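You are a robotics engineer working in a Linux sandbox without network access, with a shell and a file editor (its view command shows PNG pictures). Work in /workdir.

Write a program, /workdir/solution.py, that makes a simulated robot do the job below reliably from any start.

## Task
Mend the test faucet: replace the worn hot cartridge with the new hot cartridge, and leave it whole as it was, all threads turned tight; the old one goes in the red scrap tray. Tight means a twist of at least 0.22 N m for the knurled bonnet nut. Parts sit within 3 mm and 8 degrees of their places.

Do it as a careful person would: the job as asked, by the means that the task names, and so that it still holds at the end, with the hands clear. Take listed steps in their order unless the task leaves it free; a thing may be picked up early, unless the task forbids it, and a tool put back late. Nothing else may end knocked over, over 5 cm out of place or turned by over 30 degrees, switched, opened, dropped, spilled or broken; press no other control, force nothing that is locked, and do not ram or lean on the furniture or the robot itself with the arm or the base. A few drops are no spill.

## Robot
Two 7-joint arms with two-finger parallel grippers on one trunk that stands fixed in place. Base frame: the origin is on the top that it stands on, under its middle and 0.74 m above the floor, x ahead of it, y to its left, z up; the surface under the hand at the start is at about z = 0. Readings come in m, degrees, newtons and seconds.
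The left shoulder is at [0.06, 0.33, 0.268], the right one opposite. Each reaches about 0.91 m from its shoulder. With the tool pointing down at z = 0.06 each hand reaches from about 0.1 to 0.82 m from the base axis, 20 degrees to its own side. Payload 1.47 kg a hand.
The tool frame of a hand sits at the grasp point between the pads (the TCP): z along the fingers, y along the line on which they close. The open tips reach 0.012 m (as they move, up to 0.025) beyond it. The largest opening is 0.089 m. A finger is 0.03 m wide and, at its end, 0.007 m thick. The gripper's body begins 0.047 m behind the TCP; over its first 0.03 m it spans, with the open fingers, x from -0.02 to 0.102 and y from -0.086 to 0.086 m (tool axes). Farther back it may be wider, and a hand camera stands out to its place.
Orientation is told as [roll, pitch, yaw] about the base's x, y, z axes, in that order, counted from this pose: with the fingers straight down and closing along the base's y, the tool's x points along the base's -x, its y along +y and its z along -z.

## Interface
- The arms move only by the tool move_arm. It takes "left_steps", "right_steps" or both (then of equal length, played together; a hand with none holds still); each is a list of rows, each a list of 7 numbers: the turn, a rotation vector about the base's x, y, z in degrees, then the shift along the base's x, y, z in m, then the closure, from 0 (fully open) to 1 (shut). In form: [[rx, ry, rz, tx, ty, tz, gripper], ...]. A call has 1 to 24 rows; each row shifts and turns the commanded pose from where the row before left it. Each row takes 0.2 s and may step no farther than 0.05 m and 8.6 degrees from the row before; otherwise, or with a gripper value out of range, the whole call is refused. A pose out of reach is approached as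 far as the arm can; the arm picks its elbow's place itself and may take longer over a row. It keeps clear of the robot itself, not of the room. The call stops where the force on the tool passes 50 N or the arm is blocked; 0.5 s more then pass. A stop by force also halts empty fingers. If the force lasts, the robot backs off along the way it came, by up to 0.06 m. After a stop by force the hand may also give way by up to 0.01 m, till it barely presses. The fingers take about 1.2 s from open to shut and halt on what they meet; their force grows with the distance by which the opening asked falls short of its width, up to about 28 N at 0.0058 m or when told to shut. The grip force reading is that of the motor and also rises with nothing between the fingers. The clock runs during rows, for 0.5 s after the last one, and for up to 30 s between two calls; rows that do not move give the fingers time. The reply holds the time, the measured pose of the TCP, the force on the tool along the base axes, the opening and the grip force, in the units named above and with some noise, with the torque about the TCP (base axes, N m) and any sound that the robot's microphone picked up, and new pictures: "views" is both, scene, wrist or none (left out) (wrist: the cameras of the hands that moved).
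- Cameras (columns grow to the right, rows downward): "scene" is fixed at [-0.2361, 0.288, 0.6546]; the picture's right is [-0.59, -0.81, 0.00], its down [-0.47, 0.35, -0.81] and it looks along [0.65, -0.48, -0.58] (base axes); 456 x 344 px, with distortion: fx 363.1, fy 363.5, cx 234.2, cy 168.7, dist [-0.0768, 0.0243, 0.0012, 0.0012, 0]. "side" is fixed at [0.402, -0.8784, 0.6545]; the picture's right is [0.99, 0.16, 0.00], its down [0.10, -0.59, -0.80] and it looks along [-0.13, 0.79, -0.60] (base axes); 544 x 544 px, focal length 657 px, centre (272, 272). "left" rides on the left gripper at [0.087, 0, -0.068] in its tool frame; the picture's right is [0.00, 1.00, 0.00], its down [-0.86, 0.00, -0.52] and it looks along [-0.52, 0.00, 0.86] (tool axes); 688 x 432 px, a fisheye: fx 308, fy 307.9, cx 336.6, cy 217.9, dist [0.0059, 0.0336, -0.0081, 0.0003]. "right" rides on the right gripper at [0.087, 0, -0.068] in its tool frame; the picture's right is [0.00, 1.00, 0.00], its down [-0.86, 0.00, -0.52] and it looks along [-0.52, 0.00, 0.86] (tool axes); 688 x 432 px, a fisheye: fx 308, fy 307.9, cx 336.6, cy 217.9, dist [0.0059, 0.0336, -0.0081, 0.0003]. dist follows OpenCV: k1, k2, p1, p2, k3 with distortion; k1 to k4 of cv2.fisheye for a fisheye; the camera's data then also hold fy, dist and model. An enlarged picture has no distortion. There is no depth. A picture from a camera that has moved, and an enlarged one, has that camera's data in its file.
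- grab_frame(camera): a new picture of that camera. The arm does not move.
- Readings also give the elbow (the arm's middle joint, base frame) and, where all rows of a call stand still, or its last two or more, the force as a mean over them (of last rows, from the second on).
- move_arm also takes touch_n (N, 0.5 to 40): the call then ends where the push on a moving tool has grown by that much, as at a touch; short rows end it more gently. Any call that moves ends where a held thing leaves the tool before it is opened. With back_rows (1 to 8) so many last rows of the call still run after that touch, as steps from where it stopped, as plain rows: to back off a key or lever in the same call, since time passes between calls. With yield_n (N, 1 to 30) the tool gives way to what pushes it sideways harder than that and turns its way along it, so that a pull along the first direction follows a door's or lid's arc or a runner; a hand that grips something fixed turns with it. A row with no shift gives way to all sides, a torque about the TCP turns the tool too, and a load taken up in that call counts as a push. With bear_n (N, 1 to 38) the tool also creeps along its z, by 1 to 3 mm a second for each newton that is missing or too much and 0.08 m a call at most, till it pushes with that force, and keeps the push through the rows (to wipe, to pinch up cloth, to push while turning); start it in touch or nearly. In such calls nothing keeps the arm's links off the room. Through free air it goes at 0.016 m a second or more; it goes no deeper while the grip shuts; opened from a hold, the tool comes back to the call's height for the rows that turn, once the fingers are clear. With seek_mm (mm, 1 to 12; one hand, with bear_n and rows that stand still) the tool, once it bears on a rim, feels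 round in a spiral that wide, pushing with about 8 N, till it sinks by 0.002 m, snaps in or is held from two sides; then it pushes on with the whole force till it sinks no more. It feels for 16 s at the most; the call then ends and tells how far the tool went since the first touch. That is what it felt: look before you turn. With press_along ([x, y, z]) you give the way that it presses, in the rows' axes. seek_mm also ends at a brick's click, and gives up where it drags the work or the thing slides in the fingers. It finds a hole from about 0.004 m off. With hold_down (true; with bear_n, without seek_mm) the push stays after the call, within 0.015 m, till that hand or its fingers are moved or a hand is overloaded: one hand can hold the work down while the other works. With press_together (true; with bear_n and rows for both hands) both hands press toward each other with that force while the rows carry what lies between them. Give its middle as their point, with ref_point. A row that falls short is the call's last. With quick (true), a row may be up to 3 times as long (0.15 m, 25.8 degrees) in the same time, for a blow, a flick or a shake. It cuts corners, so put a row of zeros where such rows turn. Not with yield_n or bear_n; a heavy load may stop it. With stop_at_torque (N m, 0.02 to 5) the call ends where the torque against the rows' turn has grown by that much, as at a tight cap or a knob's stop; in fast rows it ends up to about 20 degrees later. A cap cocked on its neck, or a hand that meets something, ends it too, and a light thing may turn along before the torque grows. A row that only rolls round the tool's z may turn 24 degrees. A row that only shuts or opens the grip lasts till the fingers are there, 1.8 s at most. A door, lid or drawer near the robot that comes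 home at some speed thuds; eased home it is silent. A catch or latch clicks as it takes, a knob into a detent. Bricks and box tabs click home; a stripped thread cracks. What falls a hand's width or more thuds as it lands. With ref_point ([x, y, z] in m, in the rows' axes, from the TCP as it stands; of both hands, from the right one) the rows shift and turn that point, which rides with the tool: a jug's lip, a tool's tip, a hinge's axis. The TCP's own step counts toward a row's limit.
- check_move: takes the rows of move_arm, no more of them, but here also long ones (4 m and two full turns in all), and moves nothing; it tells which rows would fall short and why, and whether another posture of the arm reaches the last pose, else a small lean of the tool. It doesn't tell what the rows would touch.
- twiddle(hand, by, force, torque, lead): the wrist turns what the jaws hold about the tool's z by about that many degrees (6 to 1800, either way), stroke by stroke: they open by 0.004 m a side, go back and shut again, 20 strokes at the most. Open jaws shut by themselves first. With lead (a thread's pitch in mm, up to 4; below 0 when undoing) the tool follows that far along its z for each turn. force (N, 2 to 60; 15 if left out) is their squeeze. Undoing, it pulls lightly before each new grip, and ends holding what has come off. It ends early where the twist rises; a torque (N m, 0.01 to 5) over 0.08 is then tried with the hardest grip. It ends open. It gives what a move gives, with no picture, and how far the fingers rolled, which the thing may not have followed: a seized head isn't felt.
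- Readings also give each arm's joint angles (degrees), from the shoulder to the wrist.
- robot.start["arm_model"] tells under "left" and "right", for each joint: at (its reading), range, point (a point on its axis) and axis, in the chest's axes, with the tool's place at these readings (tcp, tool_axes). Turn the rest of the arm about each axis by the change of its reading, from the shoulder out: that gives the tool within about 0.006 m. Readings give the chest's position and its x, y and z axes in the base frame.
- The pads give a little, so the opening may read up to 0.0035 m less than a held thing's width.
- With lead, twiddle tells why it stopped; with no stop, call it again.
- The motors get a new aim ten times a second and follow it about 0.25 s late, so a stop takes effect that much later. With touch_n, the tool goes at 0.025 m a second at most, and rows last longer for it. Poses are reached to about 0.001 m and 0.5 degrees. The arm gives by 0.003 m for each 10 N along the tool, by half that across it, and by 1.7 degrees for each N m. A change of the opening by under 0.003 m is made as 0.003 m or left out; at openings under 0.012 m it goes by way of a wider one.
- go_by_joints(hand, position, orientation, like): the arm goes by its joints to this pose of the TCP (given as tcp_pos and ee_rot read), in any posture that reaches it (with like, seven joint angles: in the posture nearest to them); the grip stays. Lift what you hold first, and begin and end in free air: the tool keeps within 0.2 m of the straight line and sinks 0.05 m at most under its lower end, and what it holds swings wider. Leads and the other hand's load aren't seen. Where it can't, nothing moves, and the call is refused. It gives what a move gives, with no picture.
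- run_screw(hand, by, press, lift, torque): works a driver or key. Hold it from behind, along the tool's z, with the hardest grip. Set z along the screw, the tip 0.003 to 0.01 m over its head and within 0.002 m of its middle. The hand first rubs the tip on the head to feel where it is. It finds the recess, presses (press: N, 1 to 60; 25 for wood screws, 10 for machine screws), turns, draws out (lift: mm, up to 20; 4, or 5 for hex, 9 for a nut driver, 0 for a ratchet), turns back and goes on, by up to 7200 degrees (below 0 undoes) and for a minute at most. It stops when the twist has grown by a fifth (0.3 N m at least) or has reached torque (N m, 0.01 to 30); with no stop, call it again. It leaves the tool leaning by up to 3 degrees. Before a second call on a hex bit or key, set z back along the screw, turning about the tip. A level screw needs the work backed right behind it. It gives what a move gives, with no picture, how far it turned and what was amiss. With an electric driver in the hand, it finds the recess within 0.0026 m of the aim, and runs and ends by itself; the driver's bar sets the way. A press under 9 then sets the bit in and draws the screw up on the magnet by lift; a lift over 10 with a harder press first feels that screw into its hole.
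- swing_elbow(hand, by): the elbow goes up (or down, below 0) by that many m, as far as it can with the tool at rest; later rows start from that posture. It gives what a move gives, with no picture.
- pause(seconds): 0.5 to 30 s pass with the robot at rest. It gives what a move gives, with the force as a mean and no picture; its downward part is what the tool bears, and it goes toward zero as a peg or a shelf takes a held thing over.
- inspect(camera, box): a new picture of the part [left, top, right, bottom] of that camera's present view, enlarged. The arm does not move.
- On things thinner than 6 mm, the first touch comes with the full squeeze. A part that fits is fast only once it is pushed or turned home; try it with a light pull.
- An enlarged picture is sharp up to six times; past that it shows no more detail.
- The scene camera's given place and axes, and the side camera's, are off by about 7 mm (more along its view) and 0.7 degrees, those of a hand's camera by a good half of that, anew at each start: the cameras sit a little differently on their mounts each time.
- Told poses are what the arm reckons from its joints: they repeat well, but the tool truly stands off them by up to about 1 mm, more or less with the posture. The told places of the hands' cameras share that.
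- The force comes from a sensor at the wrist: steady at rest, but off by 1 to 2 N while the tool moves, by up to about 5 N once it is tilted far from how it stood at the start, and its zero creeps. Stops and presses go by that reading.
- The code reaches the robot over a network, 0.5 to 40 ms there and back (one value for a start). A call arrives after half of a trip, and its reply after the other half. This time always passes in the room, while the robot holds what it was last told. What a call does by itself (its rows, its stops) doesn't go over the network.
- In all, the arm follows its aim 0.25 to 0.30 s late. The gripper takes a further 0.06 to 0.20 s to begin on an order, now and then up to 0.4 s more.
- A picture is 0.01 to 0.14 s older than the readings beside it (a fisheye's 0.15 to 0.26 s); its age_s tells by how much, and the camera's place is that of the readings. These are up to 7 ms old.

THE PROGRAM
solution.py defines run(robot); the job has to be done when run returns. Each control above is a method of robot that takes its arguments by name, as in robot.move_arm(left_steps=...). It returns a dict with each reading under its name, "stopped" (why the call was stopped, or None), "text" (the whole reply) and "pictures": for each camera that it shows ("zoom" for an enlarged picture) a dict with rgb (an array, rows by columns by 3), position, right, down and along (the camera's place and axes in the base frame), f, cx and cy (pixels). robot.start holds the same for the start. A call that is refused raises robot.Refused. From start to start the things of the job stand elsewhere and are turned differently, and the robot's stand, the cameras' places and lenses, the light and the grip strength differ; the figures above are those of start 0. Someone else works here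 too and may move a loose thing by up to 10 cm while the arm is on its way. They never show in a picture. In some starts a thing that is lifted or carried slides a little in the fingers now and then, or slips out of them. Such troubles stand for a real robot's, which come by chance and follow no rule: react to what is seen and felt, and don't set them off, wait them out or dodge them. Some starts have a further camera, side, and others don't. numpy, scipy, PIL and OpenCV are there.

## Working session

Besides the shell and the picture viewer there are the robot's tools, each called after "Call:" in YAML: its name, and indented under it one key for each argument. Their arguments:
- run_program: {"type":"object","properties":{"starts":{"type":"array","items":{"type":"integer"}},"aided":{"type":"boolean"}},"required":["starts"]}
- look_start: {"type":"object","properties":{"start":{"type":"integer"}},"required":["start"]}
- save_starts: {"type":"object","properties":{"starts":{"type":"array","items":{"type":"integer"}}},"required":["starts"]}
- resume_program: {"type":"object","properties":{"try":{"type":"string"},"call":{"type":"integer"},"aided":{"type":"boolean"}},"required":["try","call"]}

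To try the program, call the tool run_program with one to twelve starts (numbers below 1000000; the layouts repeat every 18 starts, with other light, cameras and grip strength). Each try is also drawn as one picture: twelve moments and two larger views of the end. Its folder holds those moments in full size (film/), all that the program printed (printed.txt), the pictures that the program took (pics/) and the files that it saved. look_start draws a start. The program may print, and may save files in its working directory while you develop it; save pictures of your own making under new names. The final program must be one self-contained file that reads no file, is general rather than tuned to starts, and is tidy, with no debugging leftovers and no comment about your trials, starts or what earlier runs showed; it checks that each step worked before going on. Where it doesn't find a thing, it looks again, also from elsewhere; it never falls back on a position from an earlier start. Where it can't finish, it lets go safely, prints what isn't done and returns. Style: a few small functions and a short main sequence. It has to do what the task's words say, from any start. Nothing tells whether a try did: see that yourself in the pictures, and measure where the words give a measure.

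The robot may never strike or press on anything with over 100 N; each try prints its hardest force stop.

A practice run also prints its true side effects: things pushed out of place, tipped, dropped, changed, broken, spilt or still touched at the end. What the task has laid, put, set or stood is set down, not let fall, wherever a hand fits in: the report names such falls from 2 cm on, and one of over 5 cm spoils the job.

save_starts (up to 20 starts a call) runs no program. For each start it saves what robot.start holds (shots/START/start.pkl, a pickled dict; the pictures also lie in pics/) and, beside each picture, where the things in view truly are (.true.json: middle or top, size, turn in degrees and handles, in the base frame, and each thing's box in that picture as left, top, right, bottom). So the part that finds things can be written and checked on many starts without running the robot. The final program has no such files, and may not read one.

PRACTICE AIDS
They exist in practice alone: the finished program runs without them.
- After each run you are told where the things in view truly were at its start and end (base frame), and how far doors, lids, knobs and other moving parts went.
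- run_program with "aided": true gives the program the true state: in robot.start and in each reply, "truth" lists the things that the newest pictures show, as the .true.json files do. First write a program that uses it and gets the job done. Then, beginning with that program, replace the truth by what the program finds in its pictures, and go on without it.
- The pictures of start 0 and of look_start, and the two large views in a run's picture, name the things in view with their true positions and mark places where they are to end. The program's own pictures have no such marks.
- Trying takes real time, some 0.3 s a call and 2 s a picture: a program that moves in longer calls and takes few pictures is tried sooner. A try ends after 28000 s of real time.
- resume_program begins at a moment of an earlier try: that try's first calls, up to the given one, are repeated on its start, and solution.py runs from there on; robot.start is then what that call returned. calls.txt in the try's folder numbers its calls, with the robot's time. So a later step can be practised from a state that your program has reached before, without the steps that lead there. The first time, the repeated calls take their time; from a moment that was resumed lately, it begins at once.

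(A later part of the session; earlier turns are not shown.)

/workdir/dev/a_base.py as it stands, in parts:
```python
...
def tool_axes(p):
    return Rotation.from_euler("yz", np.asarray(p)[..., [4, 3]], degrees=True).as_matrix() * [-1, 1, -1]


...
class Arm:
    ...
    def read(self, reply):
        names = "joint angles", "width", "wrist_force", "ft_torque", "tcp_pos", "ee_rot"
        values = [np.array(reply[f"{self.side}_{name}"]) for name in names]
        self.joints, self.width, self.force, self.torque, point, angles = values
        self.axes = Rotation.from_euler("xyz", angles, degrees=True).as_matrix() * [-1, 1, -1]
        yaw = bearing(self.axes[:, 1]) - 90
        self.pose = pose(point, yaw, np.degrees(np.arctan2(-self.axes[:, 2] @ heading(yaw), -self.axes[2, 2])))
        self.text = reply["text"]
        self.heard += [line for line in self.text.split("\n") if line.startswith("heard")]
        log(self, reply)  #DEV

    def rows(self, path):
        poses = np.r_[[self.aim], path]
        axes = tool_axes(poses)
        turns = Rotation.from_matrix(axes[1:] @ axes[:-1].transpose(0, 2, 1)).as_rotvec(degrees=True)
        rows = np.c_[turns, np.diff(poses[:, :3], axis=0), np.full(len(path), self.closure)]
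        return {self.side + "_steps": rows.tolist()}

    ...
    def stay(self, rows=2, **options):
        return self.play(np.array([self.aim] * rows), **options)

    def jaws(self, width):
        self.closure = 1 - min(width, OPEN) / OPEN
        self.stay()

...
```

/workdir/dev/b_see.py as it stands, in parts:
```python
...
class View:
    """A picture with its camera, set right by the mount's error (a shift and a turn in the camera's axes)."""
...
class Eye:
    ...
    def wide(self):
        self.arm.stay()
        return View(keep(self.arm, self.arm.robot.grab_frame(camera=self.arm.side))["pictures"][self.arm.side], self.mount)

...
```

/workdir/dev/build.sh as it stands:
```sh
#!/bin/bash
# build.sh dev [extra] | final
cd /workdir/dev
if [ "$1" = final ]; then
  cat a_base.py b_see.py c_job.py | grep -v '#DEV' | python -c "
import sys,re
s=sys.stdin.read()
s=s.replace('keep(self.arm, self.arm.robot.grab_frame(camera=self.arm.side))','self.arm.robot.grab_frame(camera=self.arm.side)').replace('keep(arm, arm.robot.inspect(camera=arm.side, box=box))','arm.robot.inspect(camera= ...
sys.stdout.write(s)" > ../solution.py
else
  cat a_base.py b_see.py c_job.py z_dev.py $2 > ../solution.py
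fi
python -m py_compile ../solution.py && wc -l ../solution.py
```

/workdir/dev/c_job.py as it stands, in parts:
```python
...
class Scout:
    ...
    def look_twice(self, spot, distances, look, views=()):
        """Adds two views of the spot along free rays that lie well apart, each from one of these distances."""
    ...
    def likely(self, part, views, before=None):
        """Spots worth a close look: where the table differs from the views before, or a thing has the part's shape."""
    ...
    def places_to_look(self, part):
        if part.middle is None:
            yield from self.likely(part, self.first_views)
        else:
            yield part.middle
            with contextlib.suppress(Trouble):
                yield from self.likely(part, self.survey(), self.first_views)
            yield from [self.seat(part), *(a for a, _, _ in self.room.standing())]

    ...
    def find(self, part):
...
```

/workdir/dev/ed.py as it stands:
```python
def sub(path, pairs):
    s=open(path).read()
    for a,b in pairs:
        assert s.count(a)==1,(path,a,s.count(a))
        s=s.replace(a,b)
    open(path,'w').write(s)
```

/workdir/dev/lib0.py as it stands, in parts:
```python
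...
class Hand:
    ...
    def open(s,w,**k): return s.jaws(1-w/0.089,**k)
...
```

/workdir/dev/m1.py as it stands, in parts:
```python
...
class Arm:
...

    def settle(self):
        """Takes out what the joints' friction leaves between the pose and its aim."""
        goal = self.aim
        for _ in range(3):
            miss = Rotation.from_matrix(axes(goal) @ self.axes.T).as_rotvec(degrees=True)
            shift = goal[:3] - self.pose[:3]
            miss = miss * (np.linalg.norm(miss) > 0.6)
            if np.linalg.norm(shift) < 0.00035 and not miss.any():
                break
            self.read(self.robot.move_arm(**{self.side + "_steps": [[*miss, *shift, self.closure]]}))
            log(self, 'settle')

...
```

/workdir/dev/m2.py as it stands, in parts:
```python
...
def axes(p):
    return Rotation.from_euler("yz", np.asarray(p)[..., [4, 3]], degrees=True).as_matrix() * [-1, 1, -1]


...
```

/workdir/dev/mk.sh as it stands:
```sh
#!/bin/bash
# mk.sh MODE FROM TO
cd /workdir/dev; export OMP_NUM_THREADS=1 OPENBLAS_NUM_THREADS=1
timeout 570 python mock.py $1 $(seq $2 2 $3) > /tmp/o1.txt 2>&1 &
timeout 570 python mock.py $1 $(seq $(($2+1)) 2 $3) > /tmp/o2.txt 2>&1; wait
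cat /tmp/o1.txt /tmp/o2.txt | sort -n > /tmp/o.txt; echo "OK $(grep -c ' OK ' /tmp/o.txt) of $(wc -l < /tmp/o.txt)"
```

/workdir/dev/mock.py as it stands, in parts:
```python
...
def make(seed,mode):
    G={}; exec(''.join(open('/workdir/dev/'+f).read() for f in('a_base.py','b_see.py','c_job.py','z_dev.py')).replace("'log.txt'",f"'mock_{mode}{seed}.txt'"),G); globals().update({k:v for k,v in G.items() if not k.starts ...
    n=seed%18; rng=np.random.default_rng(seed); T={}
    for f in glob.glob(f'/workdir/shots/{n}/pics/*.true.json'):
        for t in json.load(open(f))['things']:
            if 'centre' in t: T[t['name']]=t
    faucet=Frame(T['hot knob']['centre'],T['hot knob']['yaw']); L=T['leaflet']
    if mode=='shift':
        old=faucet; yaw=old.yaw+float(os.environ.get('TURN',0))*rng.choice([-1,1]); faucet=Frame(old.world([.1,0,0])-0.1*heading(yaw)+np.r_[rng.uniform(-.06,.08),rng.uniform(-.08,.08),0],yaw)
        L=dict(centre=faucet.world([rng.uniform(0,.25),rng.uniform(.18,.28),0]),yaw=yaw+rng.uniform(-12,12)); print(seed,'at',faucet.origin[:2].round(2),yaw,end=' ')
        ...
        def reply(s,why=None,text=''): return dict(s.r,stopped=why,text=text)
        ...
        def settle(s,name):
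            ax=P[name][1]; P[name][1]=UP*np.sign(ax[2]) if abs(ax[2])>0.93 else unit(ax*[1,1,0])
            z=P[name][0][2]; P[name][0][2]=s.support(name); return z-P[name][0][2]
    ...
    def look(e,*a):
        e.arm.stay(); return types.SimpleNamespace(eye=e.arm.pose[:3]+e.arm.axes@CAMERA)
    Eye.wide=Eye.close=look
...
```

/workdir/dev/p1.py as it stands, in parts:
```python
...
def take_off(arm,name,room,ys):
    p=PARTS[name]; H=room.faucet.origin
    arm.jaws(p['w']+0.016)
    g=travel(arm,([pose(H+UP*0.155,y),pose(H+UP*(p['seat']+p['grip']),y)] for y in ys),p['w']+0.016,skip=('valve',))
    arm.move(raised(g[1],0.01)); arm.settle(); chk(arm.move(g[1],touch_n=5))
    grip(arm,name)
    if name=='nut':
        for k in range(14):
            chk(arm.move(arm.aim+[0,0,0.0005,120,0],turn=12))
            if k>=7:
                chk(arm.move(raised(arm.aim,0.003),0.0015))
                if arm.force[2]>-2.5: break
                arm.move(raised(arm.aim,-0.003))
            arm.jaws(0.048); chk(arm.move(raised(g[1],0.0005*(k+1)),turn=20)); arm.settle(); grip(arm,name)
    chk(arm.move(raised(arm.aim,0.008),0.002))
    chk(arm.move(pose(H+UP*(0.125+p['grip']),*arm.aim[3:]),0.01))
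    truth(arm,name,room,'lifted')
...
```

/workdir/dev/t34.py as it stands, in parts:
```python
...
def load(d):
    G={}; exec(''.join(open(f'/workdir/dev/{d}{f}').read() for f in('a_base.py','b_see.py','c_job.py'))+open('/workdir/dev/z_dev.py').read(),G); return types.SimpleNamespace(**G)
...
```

```bash
cd /workdir/dev; cat > t39.py <<'EOF'
import sys,re,numpy as np
np.set_printoptions(precision=1,suppress=True,linewidth=200)
def nums(s): return np.array([float(x) for x in re.findall(r'-?\d+\.?\d*(?:e-?\d+)?',s)])
run=sys.argv[1]
calls={round(float(l.split()[1]),1):l.split()[3] for l in open(f'/workdir/runs/{run}/calls.txt') if l.split()[3] in('swing_elbow',)}
L=open(f'/workdir/runs/{run}/log.txt').read().split('\n'); goal=None; last=None; out=[]
for l in L:
    if l.startswith('   route'): goal=nums(l.split('[')[1].split(']')[0])
    if l.startswith(('  l t=','  r t=')):
        t=float(l.split('t=')[1].split()[0]); p=nums(l.split('[')[1].split(']')[0])
        if t in calls: out.append(f'{t:.0f} SWING moved {(p-last)[:3]*1000} {l[l.rfind("]",0,l.find(" j ")+40)+1:][:150] if "-v" in sys.argv else ""}')
        if 'TOUCH' in l or 'stopped' in l: out.append(f'{t:.0f} sync')
        last=p
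    if l.startswith('PIC') and goal is not None:
        d=(last-goal)[:3]*1000
        if abs(d[2])<15: out.append(f'{t:.0f} off {d}')
        goal=None
print('\n'.join(out))
EOF
python t39.py 027_start204 -v | awk 'NR>30' | head -150 | cut -c1-200
```

```text
338 off [-0.1 -0.6 -0.4]
341 off [ 0.  -1.  -0.6]
347 off [ 0.5 -1.   0.2]
350 off [ 0.4 -1.1  0. ]
358 off [ 0.  -1.5  0.2]
361 off [ 0.2 -2.2  0.3]
367 off [ 0.3 -1.4 -0.4]
370 off [ 0.8 -1.4 -0.4]
378 off [ 0.8 -2.4  0.2]
380 SWING moved [ 0.   0.3 -0.3]  ['right hand out of reach, approached as far as the arm can: row 1']
383 off [ 0.6 -1.7  0.1]
389 off [ 1.6 -1.9 -0.3]
392 off [ 1.2 -1.3  0.1]
398 off [ 0.9 -0.6  0.1]
402 off [ 1.2 -1.  -0.5]
410 off [ 0.1 -1.3  0. ]
413 off [ 0.3 -1.4 -0.2]
425 off [-0.5 -2.1  0.1]
428 off [-0.1 -2.2 -0.1]
430 SWING moved [0. 0. 0.]  ['right hand out of reach, approached as far as the arm can: row 1']
435 off [ 0.1 -2.8 -0.2]
436 SWING moved [-0.2 -0.1 -0.1]  ['right hand out of reach, approached as far as the arm can: row 1']
439 off [-0.5 -3.  -0.6]
444 SWING moved [0.3 0.2 0.8]  ['right hand out of reach, approached as far as the arm can: row 1']
446 off [-0.7 -2.6  0.1]
450 off [-0.6 -2.6  0. ]
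455 off [-0.3 -2.4 -0.1]
458 off [-0.5 -2.9 -0.3]
463 SWING moved [0.5 0.1 0.3]  ['right hand out of reach, approached as far as the arm can: row 1']
466 off [-1.3 -2.8 -0.2]
466 SWING moved [0. 0. 0.]  ['right hand out of reach, approached as far as the arm can: row 1']
470 off [-1.  -2.9 -0.6]
474 off [-0.1 -2.8  0.2]
478 off [ 0.7 -2.3  0.1]
482 off [-0.4 -3.1 -0.3]
488 off [-0.7 -3.7 -0.5]
492 SWING moved [0.2 0.1 0.1]  ['right hand out of reach, approached as far as the arm can: row 1']
495 off [-0.2 -3.1  0. ]
499 off [-0.3 -2.9  0. ]
503 off [-0.2 -3.1  0.1]
507 off [-0.6 -3.5 -0.4]
513 off [-0.6 -3.6 -0.3]
516 off [-0.5 -3.4 -0.2]
520 off [-0.3 -3.8  0.6]
523 off [-1.1 -3.6  0.1]
527 off [-1.3 -3.4  0.5]
532 off [-0.8 -4.3  0.2]
536 SWING moved [0. 0. 0.]  ['right hand out of reach, approached as far as the arm can: row 1']
542 off [-0.2 -3.8  0.2]
543 SWING moved [0.1 0.  0. ]  ['right hand out of reach, approached as far as the arm can: row 1']
547 off [-0.1 -3.8 -0.1]
549 SWING moved [0. 0. 0.]  ['right hand out of reach, approached as far as the arm can: row 1']
554 off [-0.3 -4.6  0.4]
555 SWING moved [0.  0.1 0. ]  ['right hand out of reach, approached as far as the arm can: row 1']
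558 off [-0.7 -4.5  0.7]
562 SWING moved [0. 0. 0.]  ['right hand out of reach, approached as far as the arm can: row 1']
565 off [-0.7 -4.3  0.1]
566 SWING moved [0.1 0.1 0.1]  ['right hand out of reach, approached as far as the arm can: row 1']
570 off [-0.8 -4.4  0.4]
572 SWING moved [ 0.   0.  -0.1]  ['right hand out of reach, approached as far as the arm can: row 1']
575 off [-0.6 -4.9 -0.2]
576 SWING moved [0. 0. 0.]  ['right hand out of reach, approached as far as the arm can: row 1']
579 off [-0.5 -4.6  0. ]
584 off [-1.  -3.8  0.1]
585 SWING moved [0. 0. 0.]  ['right hand out of reach, approached as far as the arm can: row 1']
588 off [-0.6 -4.7  0.6]
592 SWING moved [0.1 0.  0.1]  ['right hand out of reach, approached as far as the arm can: row 1']
598 off [-0.4 -2.9  1. ]
601 off [-0.4 -2.7  0.7]
606 off [ 0.3 -3.4  0. ]
609 off [ 0.3 -3.5  0.2]
612 SWING moved [-0.1  0.  -0.1]  ['right hand out of reach, approached as far as the arm can: row 1']
615 off [ 0.1 -3.1  1.1]
618 off [-0.2 -3.6  0.7]
626 off [ 0.3 -3.2  0.3]
627 SWING moved [ 0.  -0.1 -0.1]  ['right hand out of reach, approached as far as the arm can: row 1']
630 off [ 0.6 -3.   0.2]
636 off [-0.3 -3.4  0.3]
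643 off [-0.7 -3.4  0. ]
648 SWING moved [0.1 0.2 0.1]  ['right hand out of reach, approached as far as the arm can: row 1']
651 off [-0.4 -3.4 -0.1]
654 off [-0.1 -3.4  0.6]
660 off [-0.3 -3.4  0.3]
663 off [ 0.7 -2.9  1. ]
671 off [ 0.1 -3.   0.3]
674 off [-0.1 -3.1  0.3]
681 off [-0.5 -3.4  0.5]
684 off [-0.1 -3.4  0.8]
715 sync
733 sync
752 sync
770 sync
788 sync
816 sync
842 sync
916 sync
951 sync
957 SWING moved [0. 0. 0.]  ['right hand out of reach, approached as far as the arm can: row 1']
972 SWING moved [0.6 0.6 0.2]  ['right hand out of reach, approached as far as the arm can: row 1']
978 sync
986 sync
1014 sync
1021 sync
```

```bash
cd /workdir/dev; python - <<'EOF'
from ed import sub
sub('a_base.py',[('''    def jaws(self, width):
''','''    def settle(self):
        """Comes to rest in free air and goes on from the measured pose, so that small errors do not add up."""
        self.stay()
        self.aim = self.pose

    def jaws(self, width):
''')])
sub('b_see.py',[('''        self.arm.stay()
        return View(''','''        self.arm.settle()
        return View('''),('''        arm.stay()
        point = ''','''        arm.settle()
        point = ''')])
sub('c_job.py',[('''            yield part.middle
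''','''            yield part.middle
            with contextlib.suppress(Trouble):
                yield from self.likely(part, self.look_twice(part.middle * [1, 1, 0], (0.25,), self.eye.wide))[:1]
''')])
sub('mock.py',[('e.arm.stay(); return','e.arm.settle(); return')])
EOF
python - <<'EOF'
import glob,json,numpy as np,re
for run in sorted(glob.glob('/workdir/runs/02[67]_*')):
    fs=sorted((f for f in glob.glob(run+'/pics/*_zoom.json')),key=lambda f:int(f.split('/')[-1].split('_')[0]))
    z=np.degrees([json.load(open(f))['right'][2] for f in fs]); print(run[-12:],len(z),z[:2].round(2),z[-2:].round(2),'range',z.min().round(2),z.max().round(2))
EOF
grep -h "^GAP" ../runs/024_*/log.txt ../runs/025_*/log.txt | python -c "
import sys,re,numpy as np
x=np.array([[float(v) for v in re.findall(r'-?\d+\.?\d*',l.split('[')[1])] for l in sys.stdin]); d=np.hypot(*x.T); print(len(d),np.percentile(d,[50,75,90,99,100]).round(1))"
./mk.sh plain 0 17; ./mk.sh move 0 35;  ./mk.sh drop 0 35; grep FAIL /tmp/o.txt
```

```text
026_start200 22 [-0.05 -0.25] [0.22 0.12] range -0.26 0.22
026_start201 25 [0.23 0.2 ] [ 0.22 -0.14] range -0.18 0.23
026_start202 28 [0.22 0.38] [-0.33 -0.6 ] range -1.59 0.84
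026_start203 28 [0.17 0.08] [0.52 0.62] range -0.14 0.62
026_start204 22 [0.21 0.1 ] [0.28 0.2 ] range -0.06 0.32
026_start205 28 [0.1  0.06] [-0.35  0.92] range -0.52 0.92
026_start206 54 [-0.17  0.07] [-0.03  0.05] range -0.5 0.18
026_start207 27 [ 0.21 -0.05] [0.38 0.4 ] range -0.14 0.45
026_start208 24 [0.14 0.09] [0.25 0.32] range -0.2 0.32
026_start209 26 [ 0.06 -0.  ] [0.49 0.1 ] range -0.22 0.49
026_start210 22 [-0.04 -0.02] [0.23 0.38] range -0.11 0.38
026_start211 22 [ 0.07 -0.08] [-0.63 -0.64] range -0.81 0.23
027_start204 101 [0.21 0.38] [0.71 0.7 ] range -0.15 1.07
027_start209 29 [ 0.14 -0.1 ] [ 0.19 -0.35] range -0.35 0.28
142 [0.9 1.2 1.8 2.9 3.5]
OK 18 of 18
OK 36 of 36
OK 36 of 36
```

```bash
cd /workdir/dev; python - <<'EOF'
from ed import sub
sub('a_base.py',[('''        self.stay()
        self.aim = self.pose
''','''        self.stay()
        self.aim, self.settled = self.pose, True
'''),
('''        self.text = reply["text"]
''','''        self.text, self.settled = reply["text"], False
'''),
('''        axes = tool_axes(poses)
        turns =''','''        axes = tool_axes(poses)
        if self.settled:
            axes[0] = self.axes
        turns ='''),
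])
EOF
./mk.sh plain 0 17; ./mk.sh drop 0 17; cat x_drop.py; ./build.sh dev
```

```text
OK 18 of 18
OK 18 of 18


DROP={'armed':False}
RNG=None; T0=time.time()
_bring,_play,_route=Fitter.bring,Arm.play,Arm.route
def bring(self,part,*a):
    global RNG
    RNG=RNG or np.random.default_rng(int(self.scout.robot.start['pictures']['scene']['rgb'].sum()))
    DROP.update(armed=RNG.random()<0.4,f=self)
    _bring(self,part,*a)
def play(self,path,**o):
    f=DROP.get('f')
    if time.time()-T0>3600 and not DROP.get('up'):
        DROP['up']=1; raise self.robot.Refused('test time is up')
    if DROP['armed'] and f.held and not o and len(path)>3 and length((path[-1]-path[0])[:2])>0.06:
        moving=[i for i in range(1,len(path)) if length((path[i]-path[0])[:2])>0.015]
        k=int(RNG.choice(moving)); DROP['armed']=False
        _play(self,path[:k+1]); say('EVENT drop',f.held.name,self.room.faucet.local(self.pose[:3]).round(3),self.pose[3:].round())
        self.jaws(0.075); self.jaws(0)
        raise Trouble('test drop')
    return _play(self,path,**o)
Fitter.bring,Arm.play=bring,play
1343 ../solution.py
```

Call:
run_program:
  starts: [202,204,206,207,211,212]
  aided: true

```text
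start 202: the program ran to its end; ended at 578 s after 393 calls; force stops 0; side effects: none; picture: runs/028_start202/film.png
truly, at the start (base frame, m): hot cartridge middle [0.158, -0.249, 0.028], turned -60.0 degrees; trim sleeve middle [0.212, 0.028, 0.048], turned -45.0 degrees; trim sleeve middle [0.354, -0.113, 0.048], turned -45.0 degrees; hot knob middle [0.212, 0.028, 0.092], turned -45.0 degrees; cold knob middle [0.354, -0.113, 0.092], turned -45.0 degrees; red scrap tray top [0.439, -0.283, 0.004], turned -45.0 degrees; leaflet middle [0.516, -0.023, 0.133], turned -43.0 degrees; red scrap tray middle [0.439, -0.283, 0.011], turned -45.0 degrees
truly, at the end (base frame, m): hot cartridge middle [0.212, 0.028, 0.062], turned 135.0 degrees; trim sleeve middle [0.211, 0.028, 0.048], turned -45.0 degrees; trim sleeve middle [0.354, -0.113, 0.048], turned -45.0 degrees; hot knob middle [0.212, 0.028, 0.092], turned -90.0 degrees; cold knob middle [0.354, -0.113, 0.092], turned -45.0 degrees; worn hot cartridge middle [0.438, -0.282, 0.032], turned -60.0 degrees; red scrap tray top [0.439, -0.283, 0.004], turned -45.0 degrees; leaflet middle [0.516, -0.023, 0.133], turned -43.0 degrees
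With the knob: the arm has no clear way there.
The faucet is mended.

start 204: the program ran to its end; ended at 442 s after 305 calls; force stops 0; side effects: none; picture: runs/028_start204/film.png
truly, at the start (base frame, m): hot cartridge middle [0.175, 0.115, 0.028], turned 110.0 degrees; trim sleeve middle [0.247, -0.007, 0.048], turned -45.0 degrees; trim sleeve middle [0.389, -0.148, 0.048], turned -45.0 degrees; hot knob middle [0.247, -0.007, 0.092], turned -45.0 degrees; cold knob middle [0.389, -0.148, 0.092], turned -45.0 degrees; red scrap tray top [0.474, -0.318, 0.004], turned -45.0 degrees; red scrap tray middle [0.474, -0.318, 0.011], turned -45.0 degrees; leaflet middle [0.526, 0.109, 0.133], turned -52.0 degrees
truly, at the end (base frame, m): hot cartridge middle [0.248, -0.007, 0.062], turned 135.0 degrees; trim sleeve middle [0.248, -0.007, 0.048], turned -45.0 degrees; trim sleeve middle [0.389, -0.148, 0.048], turned -45.0 degrees; hot knob middle [0.247, -0.007, 0.092], turned -44.0 degrees; cold knob middle [0.389, -0.148, 0.092], turned -45.0 degrees; worn hot cartridge middle [0.475, -0.316, 0.032], turned -89.0 degrees; red scrap tray top [0.474, -0.318, 0.004], turned -45.0 degrees; leaflet middle [0.526, 0.109, 0.133], turned -52.0 degrees; faucet grease tin middle [0.148, 0.53, 0.02], turned -45.0 degrees
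The faucet is mended.

start 206: the program ran to its end; ended at 517 s after 347 calls; force stops 0; side effects: none; picture: runs/028_start206/film.png
truly, at the start (base frame, m): hot cartridge middle [0.096, -0.204, 0.028], turned 9.0 degrees; trim sleeve middle [0.177, -0.007, 0.048], turned -45.0 degrees; trim sleeve middle [0.318, -0.148, 0.048], turned -45.0 degrees; hot knob middle [0.177, -0.007, 0.092], turned -45.0 degrees; cold knob middle [0.318, -0.148, 0.092], turned -45.0 degrees; red scrap tray top [0.403, -0.318, 0.004], turned -45.0 degrees; leaflet middle [0.493, 0.03, 0.133], turned -41.0 degrees; red scrap tray middle [0.403, -0.318, 0.011], turned -45.0 degrees
truly, at the end (base frame, m): hot cartridge middle [0.177, -0.007, 0.062], turned 135.0 degrees; trim sleeve middle [0.176, -0.007, 0.048], turned -45.0 degrees; trim sleeve middle [0.318, -0.148, 0.048], turned -45.0 degrees; hot knob middle [0.177, -0.007, 0.092], turned -45.0 degrees; cold knob middle [0.318, -0.148, 0.092], turned -45.0 degrees; worn hot cartridge middle [0.403, -0.318, 0.032], turned -90.0 degrees; red scrap tray top [0.403, -0.318, 0.004], turned -45.0 degrees; leaflet middle [0.493, 0.03, 0.133], turned -41.0 degrees
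The faucet is mended.

start 207: the program ran to its end; ended at 465 s after 318 calls; force stops 0; side effects: none; picture: runs/028_start207/film.png
truly, at the start (base frame, m): hot cartridge middle [0.439, 0.314, 0.028], turned -169.0 degrees; trim sleeve middle [0.453, 0.212, 0.048], turned -135.0 degrees; trim sleeve middle [0.311, 0.071, 0.048], turned -135.0 degrees; hot knob middle [0.453, 0.212, 0.092], turned -135.0 degrees; cold knob middle [0.311, 0.071, 0.092], turned -135.0 degrees; red scrap tray top [0.141, -0.014, 0.004], turned -135.0 degrees; leaflet middle [0.613, -0.02, 0.133], turned -140.0 degrees
truly, at the end (base frame, m): hot cartridge middle [0.453, 0.211, 0.062], turned -134.0 degrees; trim sleeve middle [0.452, 0.213, 0.048], turned -137.0 degrees; trim sleeve middle [0.311, 0.071, 0.048], turned -135.0 degrees; hot knob middle [0.453, 0.212, 0.092], turned -135.0 degrees; cold knob middle [0.311, 0.071, 0.092], turned -135.0 degrees; worn hot cartridge middle [0.141, -0.013, 0.032], turned -149.0 degrees; red scrap tray top [0.141, -0.014, 0.004], turned -135.0 degrees; leaflet middle [0.613, -0.02, 0.133], turned -140.0 degrees
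The faucet is mended.

start 211: the program ran to its end; ended at 461 s after 310 calls; force stops 0; side effects: none; picture: runs/028_start211/film.png
truly, at the start (base frame, m): hot cartridge middle [0.177, -0.101, 0.028], turned 37.0 degrees; trim sleeve middle [0.283, -0.042, 0.048], turned -45.0 degrees; trim sleeve middle [0.424, -0.184, 0.048], turned -45.0 degrees; hot knob middle [0.283, -0.042, 0.092], turned -45.0 degrees; cold knob middle [0.424, -0.184, 0.092], turned -45.0 degrees; red scrap tray top [0.509, -0.353, 0.004], turned -45.0 degrees; leaflet middle [0.583, -0.051, 0.133], turned -55.0 degrees
truly, at the end (base frame, m): hot cartridge middle [0.282, -0.043, 0.062], turned 135.0 degrees; trim sleeve middle [0.282, -0.042, 0.048], turned -44.0 degrees; trim sleeve middle [0.424, -0.184, 0.048], turned -45.0 degrees; hot knob middle [0.283, -0.042, 0.092], turned -45.0 degrees; cold knob middle [0.424, -0.184, 0.092], turned -45.0 degrees; worn hot cartridge middle [0.51, -0.353, 0.032], turned -90.0 degrees; red scrap tray top [0.509, -0.353, 0.004], turned -45.0 degrees; leaflet middle [0.583, -0.051, 0.133], turned -55.0 degrees; faucet grease tin middle [0.184, 0.495, 0.02], turned -45.0 degrees
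The faucet is mended.

start 212: the program ran to its end; ended at 437 s after 315 calls; force stops 0; side effects: none; picture: runs/028_start212/film.png
truly, at the start (base frame, m): hot cartridge middle [0.109, 0.105, 0.028], turned -9.0 degrees; trim sleeve middle [0.283, -0.042, 0.048], turned -45.0 degrees; trim sleeve middle [0.424, -0.184, 0.048], turned -45.0 degrees; hot knob middle [0.283, -0.042, 0.092], turned -45.0 degrees; cold knob middle [0.424, -0.184, 0.092], turned -45.0 degrees; red scrap tray top [0.509, -0.353, 0.004], turned -45.0 degrees; leaflet middle [0.469, 0.048, 0.133], turned -32.0 degrees; red scrap tray middle [0.509, -0.353, 0.011], turned -45.0 degrees
truly, at the end (base frame, m): hot cartridge middle [0.282, -0.042, 0.062], turned -45.0 degrees; trim sleeve middle [0.282, -0.042, 0.048], turned -44.0 degrees; trim sleeve middle [0.424, -0.184, 0.048], turned -45.0 degrees; hot knob middle [0.283, -0.042, 0.092], turned -45.0 degrees; cold knob middle [0.424, -0.184, 0.092], turned -45.0 degrees; worn hot cartridge middle [0.511, -0.352, 0.032], turned -90.0 degrees; red scrap tray top [0.509, -0.353, 0.004], turned -45.0 degrees; leaflet middle [0.469, 0.048, 0.133], turned -32.0 degrees; faucet grease tin middle [0.184, 0.495, 0.02], turned -45.0 degrees
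The faucet is mended.
```

```bash
cd /workdir/dev; ./build.sh final; grep -h "^GAP" ../runs/028_*/log.txt | python -c "
import sys,re,numpy as np
x=np.array([[float(v) for v in re.findall(r'-?\d+\.?\d*',l.split('[')[1])] for l in sys.stdin]); d=np.hypot(*x.T); print(len(d),np.percentile(d,[50,75,90,99,100]).round(1))"
for r in ../runs/028_*; do echo $r $(grep -h "^GAP" $r/log.txt | awk '{print $2,$3,$4}' | tr '\n' ';') TW $(grep TWIST $r/log.txt | tail -2 | tr '\n' ' '); done
python - <<'EOF'
import glob,json,numpy as np,re
for run in sorted(glob.glob('/workdir/runs/028_*')):
    fs=sorted((f for f in glob.glob(run+'/pics/*_zoom.json')),key=lambda f:int(f.split('/')[-1].split('_')[0]))
    z=np.degrees([json.load(open(f))['right'][2] for f in fs]); print(run[-12:],len(z),z[:2].round(2),z[-2:].round(2),'range',z.min().round(2),z.max().round(2))
EOF
n=$(grep -n "STEP fit the knob" ../runs/028_start202/log.txt | cut -d: -f1); grep -n -E "^(STEP|TROUBLE|FIT|TRY|   no way|   route|   check)" ../runs/028_start202/log.txt | cut -c1-230
```

```text
1299 ../solution.py
32 [1.  1.3 2.3 2.7 2.7]
../runs/028_start202 new cartridge 0.0014;bonnet nut 0.0112;bonnet nut 0.0046;trim sleeve 0.0003;knob 0.0013 [0.9; TW TWIST 0.41 TWIST 0.46
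../runs/028_start204 new cartridge 0.0003;bonnet nut 0.0043;trim sleeve -0.0004;knob 0.0007 [0.2; TW TWIST 0.36 TWIST 0.49
../runs/028_start206 new cartridge 0.02;new cartridge 0.0023;bonnet nut 0.0178;bonnet nut 0.004;trim sleeve 0.0003;knob 0.0117 [-0.;knob 0.0018 [1.3; TW TWIST 0.45 TWIST 0.5
../runs/028_start207 new cartridge 0.0017;bonnet nut 0.0181;bonnet nut 0.0052;trim sleeve 0.0137;trim sleeve 0.0008;knob 0.0122 [;knob 0.0017 [; TW TWIST 0.34 TWIST 0.43
../runs/028_start211 new cartridge 0.0013;bonnet nut 0.0053;trim sleeve 0.001;knob 0.002 [0.5; TW TWIST 0.37 TWIST 0.41
../runs/028_start212 new cartridge 0.0009;bonnet nut 0.0093;bonnet nut 0.0046;trim sleeve 0.0006;knob 0.0013 [; TW TWIST 0.38 TWIST 0.52
028_start202 31 [0.32 0.28] [ 0.02 -0.22] range -0.36 0.32
028_start204 22 [-0.09  0.18] [ 0.03 -0.13] range -0.15 0.4
028_start206 24 [ 0.09 -0.13] [-0.3  -0.21] range -0.49 0.57
028_start207 22 [-0.41  0.34] [ 0.08 -0.32] range -0.41 0.34
028_start211 22 [-0.01 -0.06] [ 0.09 -0.11] range -0.28 0.43
028_start212 22 [0.15 0.16] [-0.17  0.08] range -0.38 0.32
4:   route 22 top 0.42 plan 0.9s [0.304, 0.419, 0.42, 90.0, 0.0] no. 1 [9.0, -41.0, -16.0, 118.0, -11.0, 102.0, -95.0]
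8:   route 18 top 0.36 plan 1.5s [0.212, 0.026, 0.33, 1.86, 0.0] no. 1 [35.0, -20.0, 27.0, 118.0, 9.0, 80.0, -123.0]
13:   route 11 top 0.33 plan 1.0s [0.212, 0.026, 0.33, -68.14, 0.0] no. 1 [22.0, -23.0, 36.0, 118.0, 14.0, 81.0, -58.0]
18:   route 14 top 0.33 plan 1.3s [0.212, 0.026, 0.33, -158.14, 0.0] no. 1 [19.0, -24.0, 38.0, 118.0, 15.0, 82.0, 31.0]
23:   route 11 top 0.33 plan 1.3s [0.212, 0.026, 0.33, -228.14, 0.0] no. 1 [18.0, -25.0, 40.0, 118.0, 16.0, 82.0, 101.0]
32:   route 19 top 0.33 plan 5.4s [0.081, 0.097, 0.123, -160.0, -20.0] no. 1 [47.0, 9.0, 33.0, 126.0, 15.0, 58.0, 51.0]
37:   route 8 top 0.16 plan 1.3s [0.094, 0.067, 0.161, -200.0, -20.0] no. 1 [43.0, -11.0, 32.0, 140.0, 33.0, 53.0, 73.0]
42:TRY new cartridge score 0.18 [-147.8  -75.4   26. ] axis [ 0.65 -0.23  0.72] mark was 0 err [-103.2  327.9   -2. ] yaw -60.0 tilt 0
44:   route 14 top 0.16 plan 3.1s [0.074, 0.111, 0.123, -120.0, -20.0] no. 1 [50.0, 19.0, 37.0, 113.0, -3.0, 69.0, 29.0]
49:   route 15 top 0.16 plan 1.9s [0.094, 0.046, 0.161, -40.0, 20.0] no. 1 [58.0, -19.0, 19.0, 150.0, 35.0, 44.0, -88.0]
54:TRY new cartridge score 0.06 [-160.3  -80.4   26.5] axis [-0.11  0.07  0.99] mark was 0 err [-115.5  333.2   -1.5] yaw -60.0 tilt 0
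55:   route 14 top 0.16 plan 3.1s [0.147, -0.185, 0.11, -80.0, -35.0] no. 1 [37.0, -28.0, 41.0, 160.0, 1.0, 73.0, -31.0]
60:   route 11 top 0.21 plan 1.9s [0.192, -0.188, 0.208, -120.0, -20.0] no. 1 [34.0, -39.0, 14.0, 152.0, 4.0, 86.0, -17.0]
65:TRY new cartridge score 0.52 [ 158.2 -233.1   29.4] axis [-0. -0.  1.] mark was 0 err [ 0.5 -0.4  1.4] yaw -60.0 tilt 0
66:FIT new cartridge score 0.52 [ 158.2 -233.1   28. ] axis [0. 0. 1.] mark was 0 err [ 0.5 -0.4  0. ] yaw -60.0 tilt 0
67:STEP take off the knob
69:   route 13 top 0.21 plan 0.9s [0.212, 0.027, 0.104, -45.218, 0.0] no. 1 [52.0, -4.0, 15.0, 144.0, 2.0, 40.0, -69.0]
73:FIT knob score 0.63 [ 0.5  0.9 92.4] axis [0. 0. 1.] mark was -45 err [ 1.5 -0.5  0.4] yaw -45.0 tilt 0
80:   route 8 top 0.15 plan 1.1s [0.127, -0.057, 0.027, -90.0, 0.0] no. 1 [49.0, -10.0, 31.0, 167.0, 14.0, 22.0, -23.0]
89:FIT knob score 0.68 [   0.6 -119.1   15.5] axis [0. 0. 1.] mark was -90 err [ 1.4 -2.2 -0.5] yaw -90.0 tilt 0
90:STEP take off the trim sleeve
93:   route 9 top 0.14 plan 1.1s [0.212, 0.027, 0.063, -45.218, 0.0] no. 1 [69.0, 2.0, -2.0, 146.0, 0.0, 32.0, -68.0]
97:FIT trim sleeve score 0.57 [ 0.5  0.9 48. ] axis [0. 0. 1.] mark was -45 err [ 1.5 -0.6 -0. ] yaw -45.0 tilt 0
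104:   check: right hand would fall short: row 7 (row 7: the arm would meet the other arm; short by 0.017 m and 2.0 degrees; another posture of the arm reaches the last pose)
105:   check: right hand would fall short: row 8 (row 8: the arm would meet the other arm; short by 0.019 m and 2.0 degrees; another posture of the arm reaches the last pose)
106:   check: right hand would fall short: row 9, 10, 11, 12, 14, 15, 16, 17, 18, 19 (row 9: the arm would meet the other arm; short by 0.017 m and 2.0 degrees; another posture of the arm reaches the last pose)
107:   check: right hand would fall short: row 10, 11, 12, 13, 15, 16, 17, 18, 19, 20 (row 10: the arm would meet the other arm; short by 0.019 m and 2.0 degrees; another posture of the arm reaches the last pose)
108:   check: right hand would fall short: row 12, 13, 14, 15, 17, 18, 19, 20, 21, 22 (row 12: the arm would meet the other arm; short by 0.013 m and 0.0 degrees; another posture of the arm reaches the last pose)
109:   check: right hand would fall short: row 13, 14, 15, 16, 18, 19, 20, 21, 22, 23 (row 13: the arm would meet the other arm; short by 0.013 m and 0.0 degrees; another posture of the arm reaches the last pose)
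110:   route 8 top 0.15 plan 6.6s [0.135, 0.133, 0.033, -30.0, -0.3] no. 2 [74.0, 19.0, 7.0, 129.0, -5.0, 32.0, -66.0]
119:FIT trim sleeve score 0.60 [-130.4   19.5   17.5] axis [0. 0. 1.] mark was -30 err [ 1.5 -0.6 -0.5] yaw -30.0 tilt 0
120:STEP take off the bonnet nut
122:   route 15 top 0.14 plan 0.3s [0.212, 0.027, 0.069, -0.218, 0.0] no. 1 [65.0, 1.0, 2.0, 145.0, -0.0, 33.0, -113.0]
126:FIT bonnet nut score 0.45 [ 0.8 -0.7 50.9] axis [0. 0. 1.] mark was -45 err [ 0.5 -1.9 -0.1] yaw -45.0 tilt 0
178:   route 43 top 0.24 plan 5.0s [0.298, -0.228, 0.026, -270.0, -0.1] no. 1 [-38.0, -31.0, 76.0, 167.0, 59.0, 36.0, 73.0]
188:FIT bonnet nut score 0.68 [ 241.5 -120.     8.5] axis [0. 0. 1.] mark was 165 err [-0.6  0.2 -0.5] yaw 48.0 tilt 0
189:STEP scrap the worn cartridge
192:   route 37 top 0.20 plan 1.3s [0.212, 0.027, 0.085, -45.218, 0.0] no. 1 [50.0, -1.0, 17.0, 145.0, 1.0, 36.0, -68.0]
197:FIT worn cartridge score 0.38 [ 0.1  1.2 62.6] axis [0. 0. 1.] mark was -45 err [ 1.4 -1.1  0.6] yaw -45.0 tilt 0
204:   route 22 top 0.24 plan 0.3s [0.437, -0.281, 0.2, -60.0, 0.0] no. 1 [28.0, -16.0, -19.0, 138.0, -6.0, 58.0, -107.0]
208:   route 4 top 0.20 plan 1.5s [0.439, -0.283, 0.055, -60.0, 0.2] no. 1 [30.0, 3.0, -23.0, 147.0, 2.0, 30.0, -115.0]
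217:FIT worn cartridge score 0.54 [380.4 -57.8  32. ] axis [0. 0. 1.] mark was -60 err [ 1.4 -1.6  0. ] yaw -60.0 tilt 0
218:   route 5 top 0.20 plan 0.4s [0.439, -0.284, 0.2, -60.0, 0.0] no. 1 [28.0, -16.0, -20.0, 137.0, -6.0, 58.0, -108.0]
222:STEP fit the new cartridge
224:   route 16 top 0.20 plan 1.2s [0.164, -0.246, 0.052, -146.5, -30.0] no. 19 [20.0, -20.0, 19.0, 169.0, 9.0, 61.0, -4.0]
228:FIT new cartridge score 0.51 [ 158.2 -234.8   28. ] axis [0. 0. 1.] mark was -71 err [-0.7 -1.6  0. ] yaw -60.0 tilt 0
235:   route 11 top 0.17 plan 0.7s [0.335, -0.342, 0.052, -120.0, -30.1] no. 1 [9.0, -1.0, 4.0, 152.0, -27.0, 54.0, -27.0]
244:FIT new cartridge score 0.53 [ 351.5 -179.8   28. ] axis [0. 0. 1.] mark was -34 err [ 0.4 -2.   0. ] yaw -34.0 tilt 0
246:   route 15 top 0.13 plan 0.4s [0.332, -0.349, 0.051, -214.249, 0.0] no. 1 [-6.0, -16.0, 3.0, 168.0, 2.0, 28.0, 29.0]
250:FIT new cartridge score 0.60 [ 349.8 -179.2   28. ] axis [0. 0. 1.] mark was -34 err [-0.4 -0.4  0. ] yaw -34.0 tilt 0
257:   route 31 top 0.24 plan 0.7s [0.213, 0.027, 0.084, -44.57, 0.1] no. 1 [53.0, -1.0, 14.0, 145.0, 1.0, 36.0, -69.0]
262:FIT new cartridge score 0.42 [  0.3  -0.1 149.1] axis [0. 0. 1.] mark was -35 err [ 1.6 -0.2  1.1] yaw 135.0 tilt 0
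272:FIT new cartridge score 0.38 [ 0.7  0.7 62.5] axis [-0.  0.  1.] mark was 135 err [ 1.5 -0.9  0.5] yaw 135.0 tilt 0
273:STEP fit the bonnet nut
275:   route 27 top 0.20 plan 0.5s [0.297, -0.229, 0.026, -194.818, 0.0] no. 1 [14.0, -13.0, 12.0, 172.0, 7.0, 21.0, 33.0]
280:FIT bonnet nut score 0.69 [ 242.4 -121.3    8.5] axis [0. 0. 1.] mark was 165 err [-0.9 -1.3 -0.5] yaw 48.0 tilt 0
287:   route 36 top 0.24 plan 0.9s [0.212, 0.027, 0.068, -120.4, -0.0] no. 1 [70.0, 2.0, -3.0, 145.0, 0.0, 33.0, 7.0]
292:FIT bonnet nut score 0.60 [  1.6   1.7 127.9] axis [0. 0. 1.] mark was 165 err [ 2.8  0.1 -0.1] yaw -119.0 tilt 0
355:FIT bonnet nut score 0.52 [ 0.3  1.5 50.4] axis [0. 0. 1.] mark was 0 err [ 1.8 -0.  -0.6] yaw -133.0 tilt 0
356:STEP fit the trim sleeve
359:   route 9 top 0.14 plan 1.5s [0.135, 0.133, 0.033, -30.318, 0.0] no. 1 [50.0, 22.0, 30.0, 128.0, -20.0, 34.0, -55.0]
363:FIT trim sleeve score 0.60 [-130.5   19.1   17.5] axis [0. 0. 1.] mark was -30 err [ 1.1 -0.7 -0.5] yaw -30.0 tilt 0
371:   route 9 top 0.15 plan 1.3s [0.212, 0.027, 0.063, -45.301, -0.0] no. 1 [36.0, 3.0, 31.0, 146.0, -3.0, 32.0, -66.0]
375:FIT trim sleeve score 0.51 [  0.3   1.1 137.8] axis [0. 0. 1.] mark was -30 err [ 1.5 -0.3  0.8] yaw -45.0 tilt 0
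385:FIT trim sleeve score 0.56 [ 0.3 -0.6 47.7] axis [ 0. -0.  1.] mark was -46 err [ 1.3 -1.5 -0.3] yaw -45.0 tilt 0
386:STEP fit the knob
388:   route 15 top 0.14 plan 0.4s [0.132, -0.054, 0.028, 44.582, 20.0] no. 4 [-19.0, 46.0, 83.0, 148.0, -45.0, 59.0, -120.0]
392:FIT knob score 0.66 [  -1.  -118.3   15.5] axis [0. 0. 1.] mark was -90 err [ 0.8 -0.5 -0.5] yaw -90.0 tilt 0
399:   no way {'ranked': 60, 'j[3]': 600} [ 0.1481 -0.0356  0.1087 44.5817 20.    ] [ -26.2   46.8   98.4  140.9  -35.8   72.4 -123.1]
400:   no way {'ranked': 54, 'j[3]': 513} [ 0.1481 -0.0356  0.1087 44.5817 20.    ] [ -26.2   46.8   98.4  140.9  -35.8   72.4 -123.1]
401:TROUBLE knob the arm has no clear way there
406:FIT knob score 0.64 [ -0.9 -94.5 146.6] axis [0. 0. 1.] mark was -90 err [ 0.8  0.2 -0.4] yaw -90.0 tilt 0
408:   route 16 top 0.16 plan 1.2s [0.201, 0.165, 0.029, -60.0, 20.0] no. 2 [21.0, 34.0, 46.0, 130.0, -23.0, 17.0, -38.0]
417:FIT knob score 0.63 [-108.2   90.6   15.5] axis [0. 0. 1.] mark was 165 err [ 1.6 -1.3 -0.5] yaw 165.0 tilt 0
420:   route 14 top 0.11 plan 1.2s [0.201, 0.168, 0.028, -150.021, 0.0] no. 1 [53.0, 29.0, 22.0, 117.0, -17.0, 37.0, 56.0]
424:FIT knob score 0.69 [-108.3   89.4   15.5] axis [0. 0. 1.] mark was 165 err [ 0.6 -2.  -0.5] yaw 165.0 tilt 0
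432:   route 17 top 0.15 plan 1.0s [0.213, 0.027, 0.104, -45.198, 0.0] no. 1 [39.0, -5.0, 28.0, 144.0, 4.0, 40.0, -71.0]
436:FIT knob score 0.46 [  0.   -0.3 136.1] axis [0. 0. 1.] mark was 165 err [ 1.3 -1.1  0.1] yaw -90.0 tilt 0
457:FIT knob score 0.63 [ 0.7  0.8 92.4] axis [-0. -0.  1.] mark was -90 err [ 1.5 -0.8  0.4] yaw -90.0 tilt 0
```

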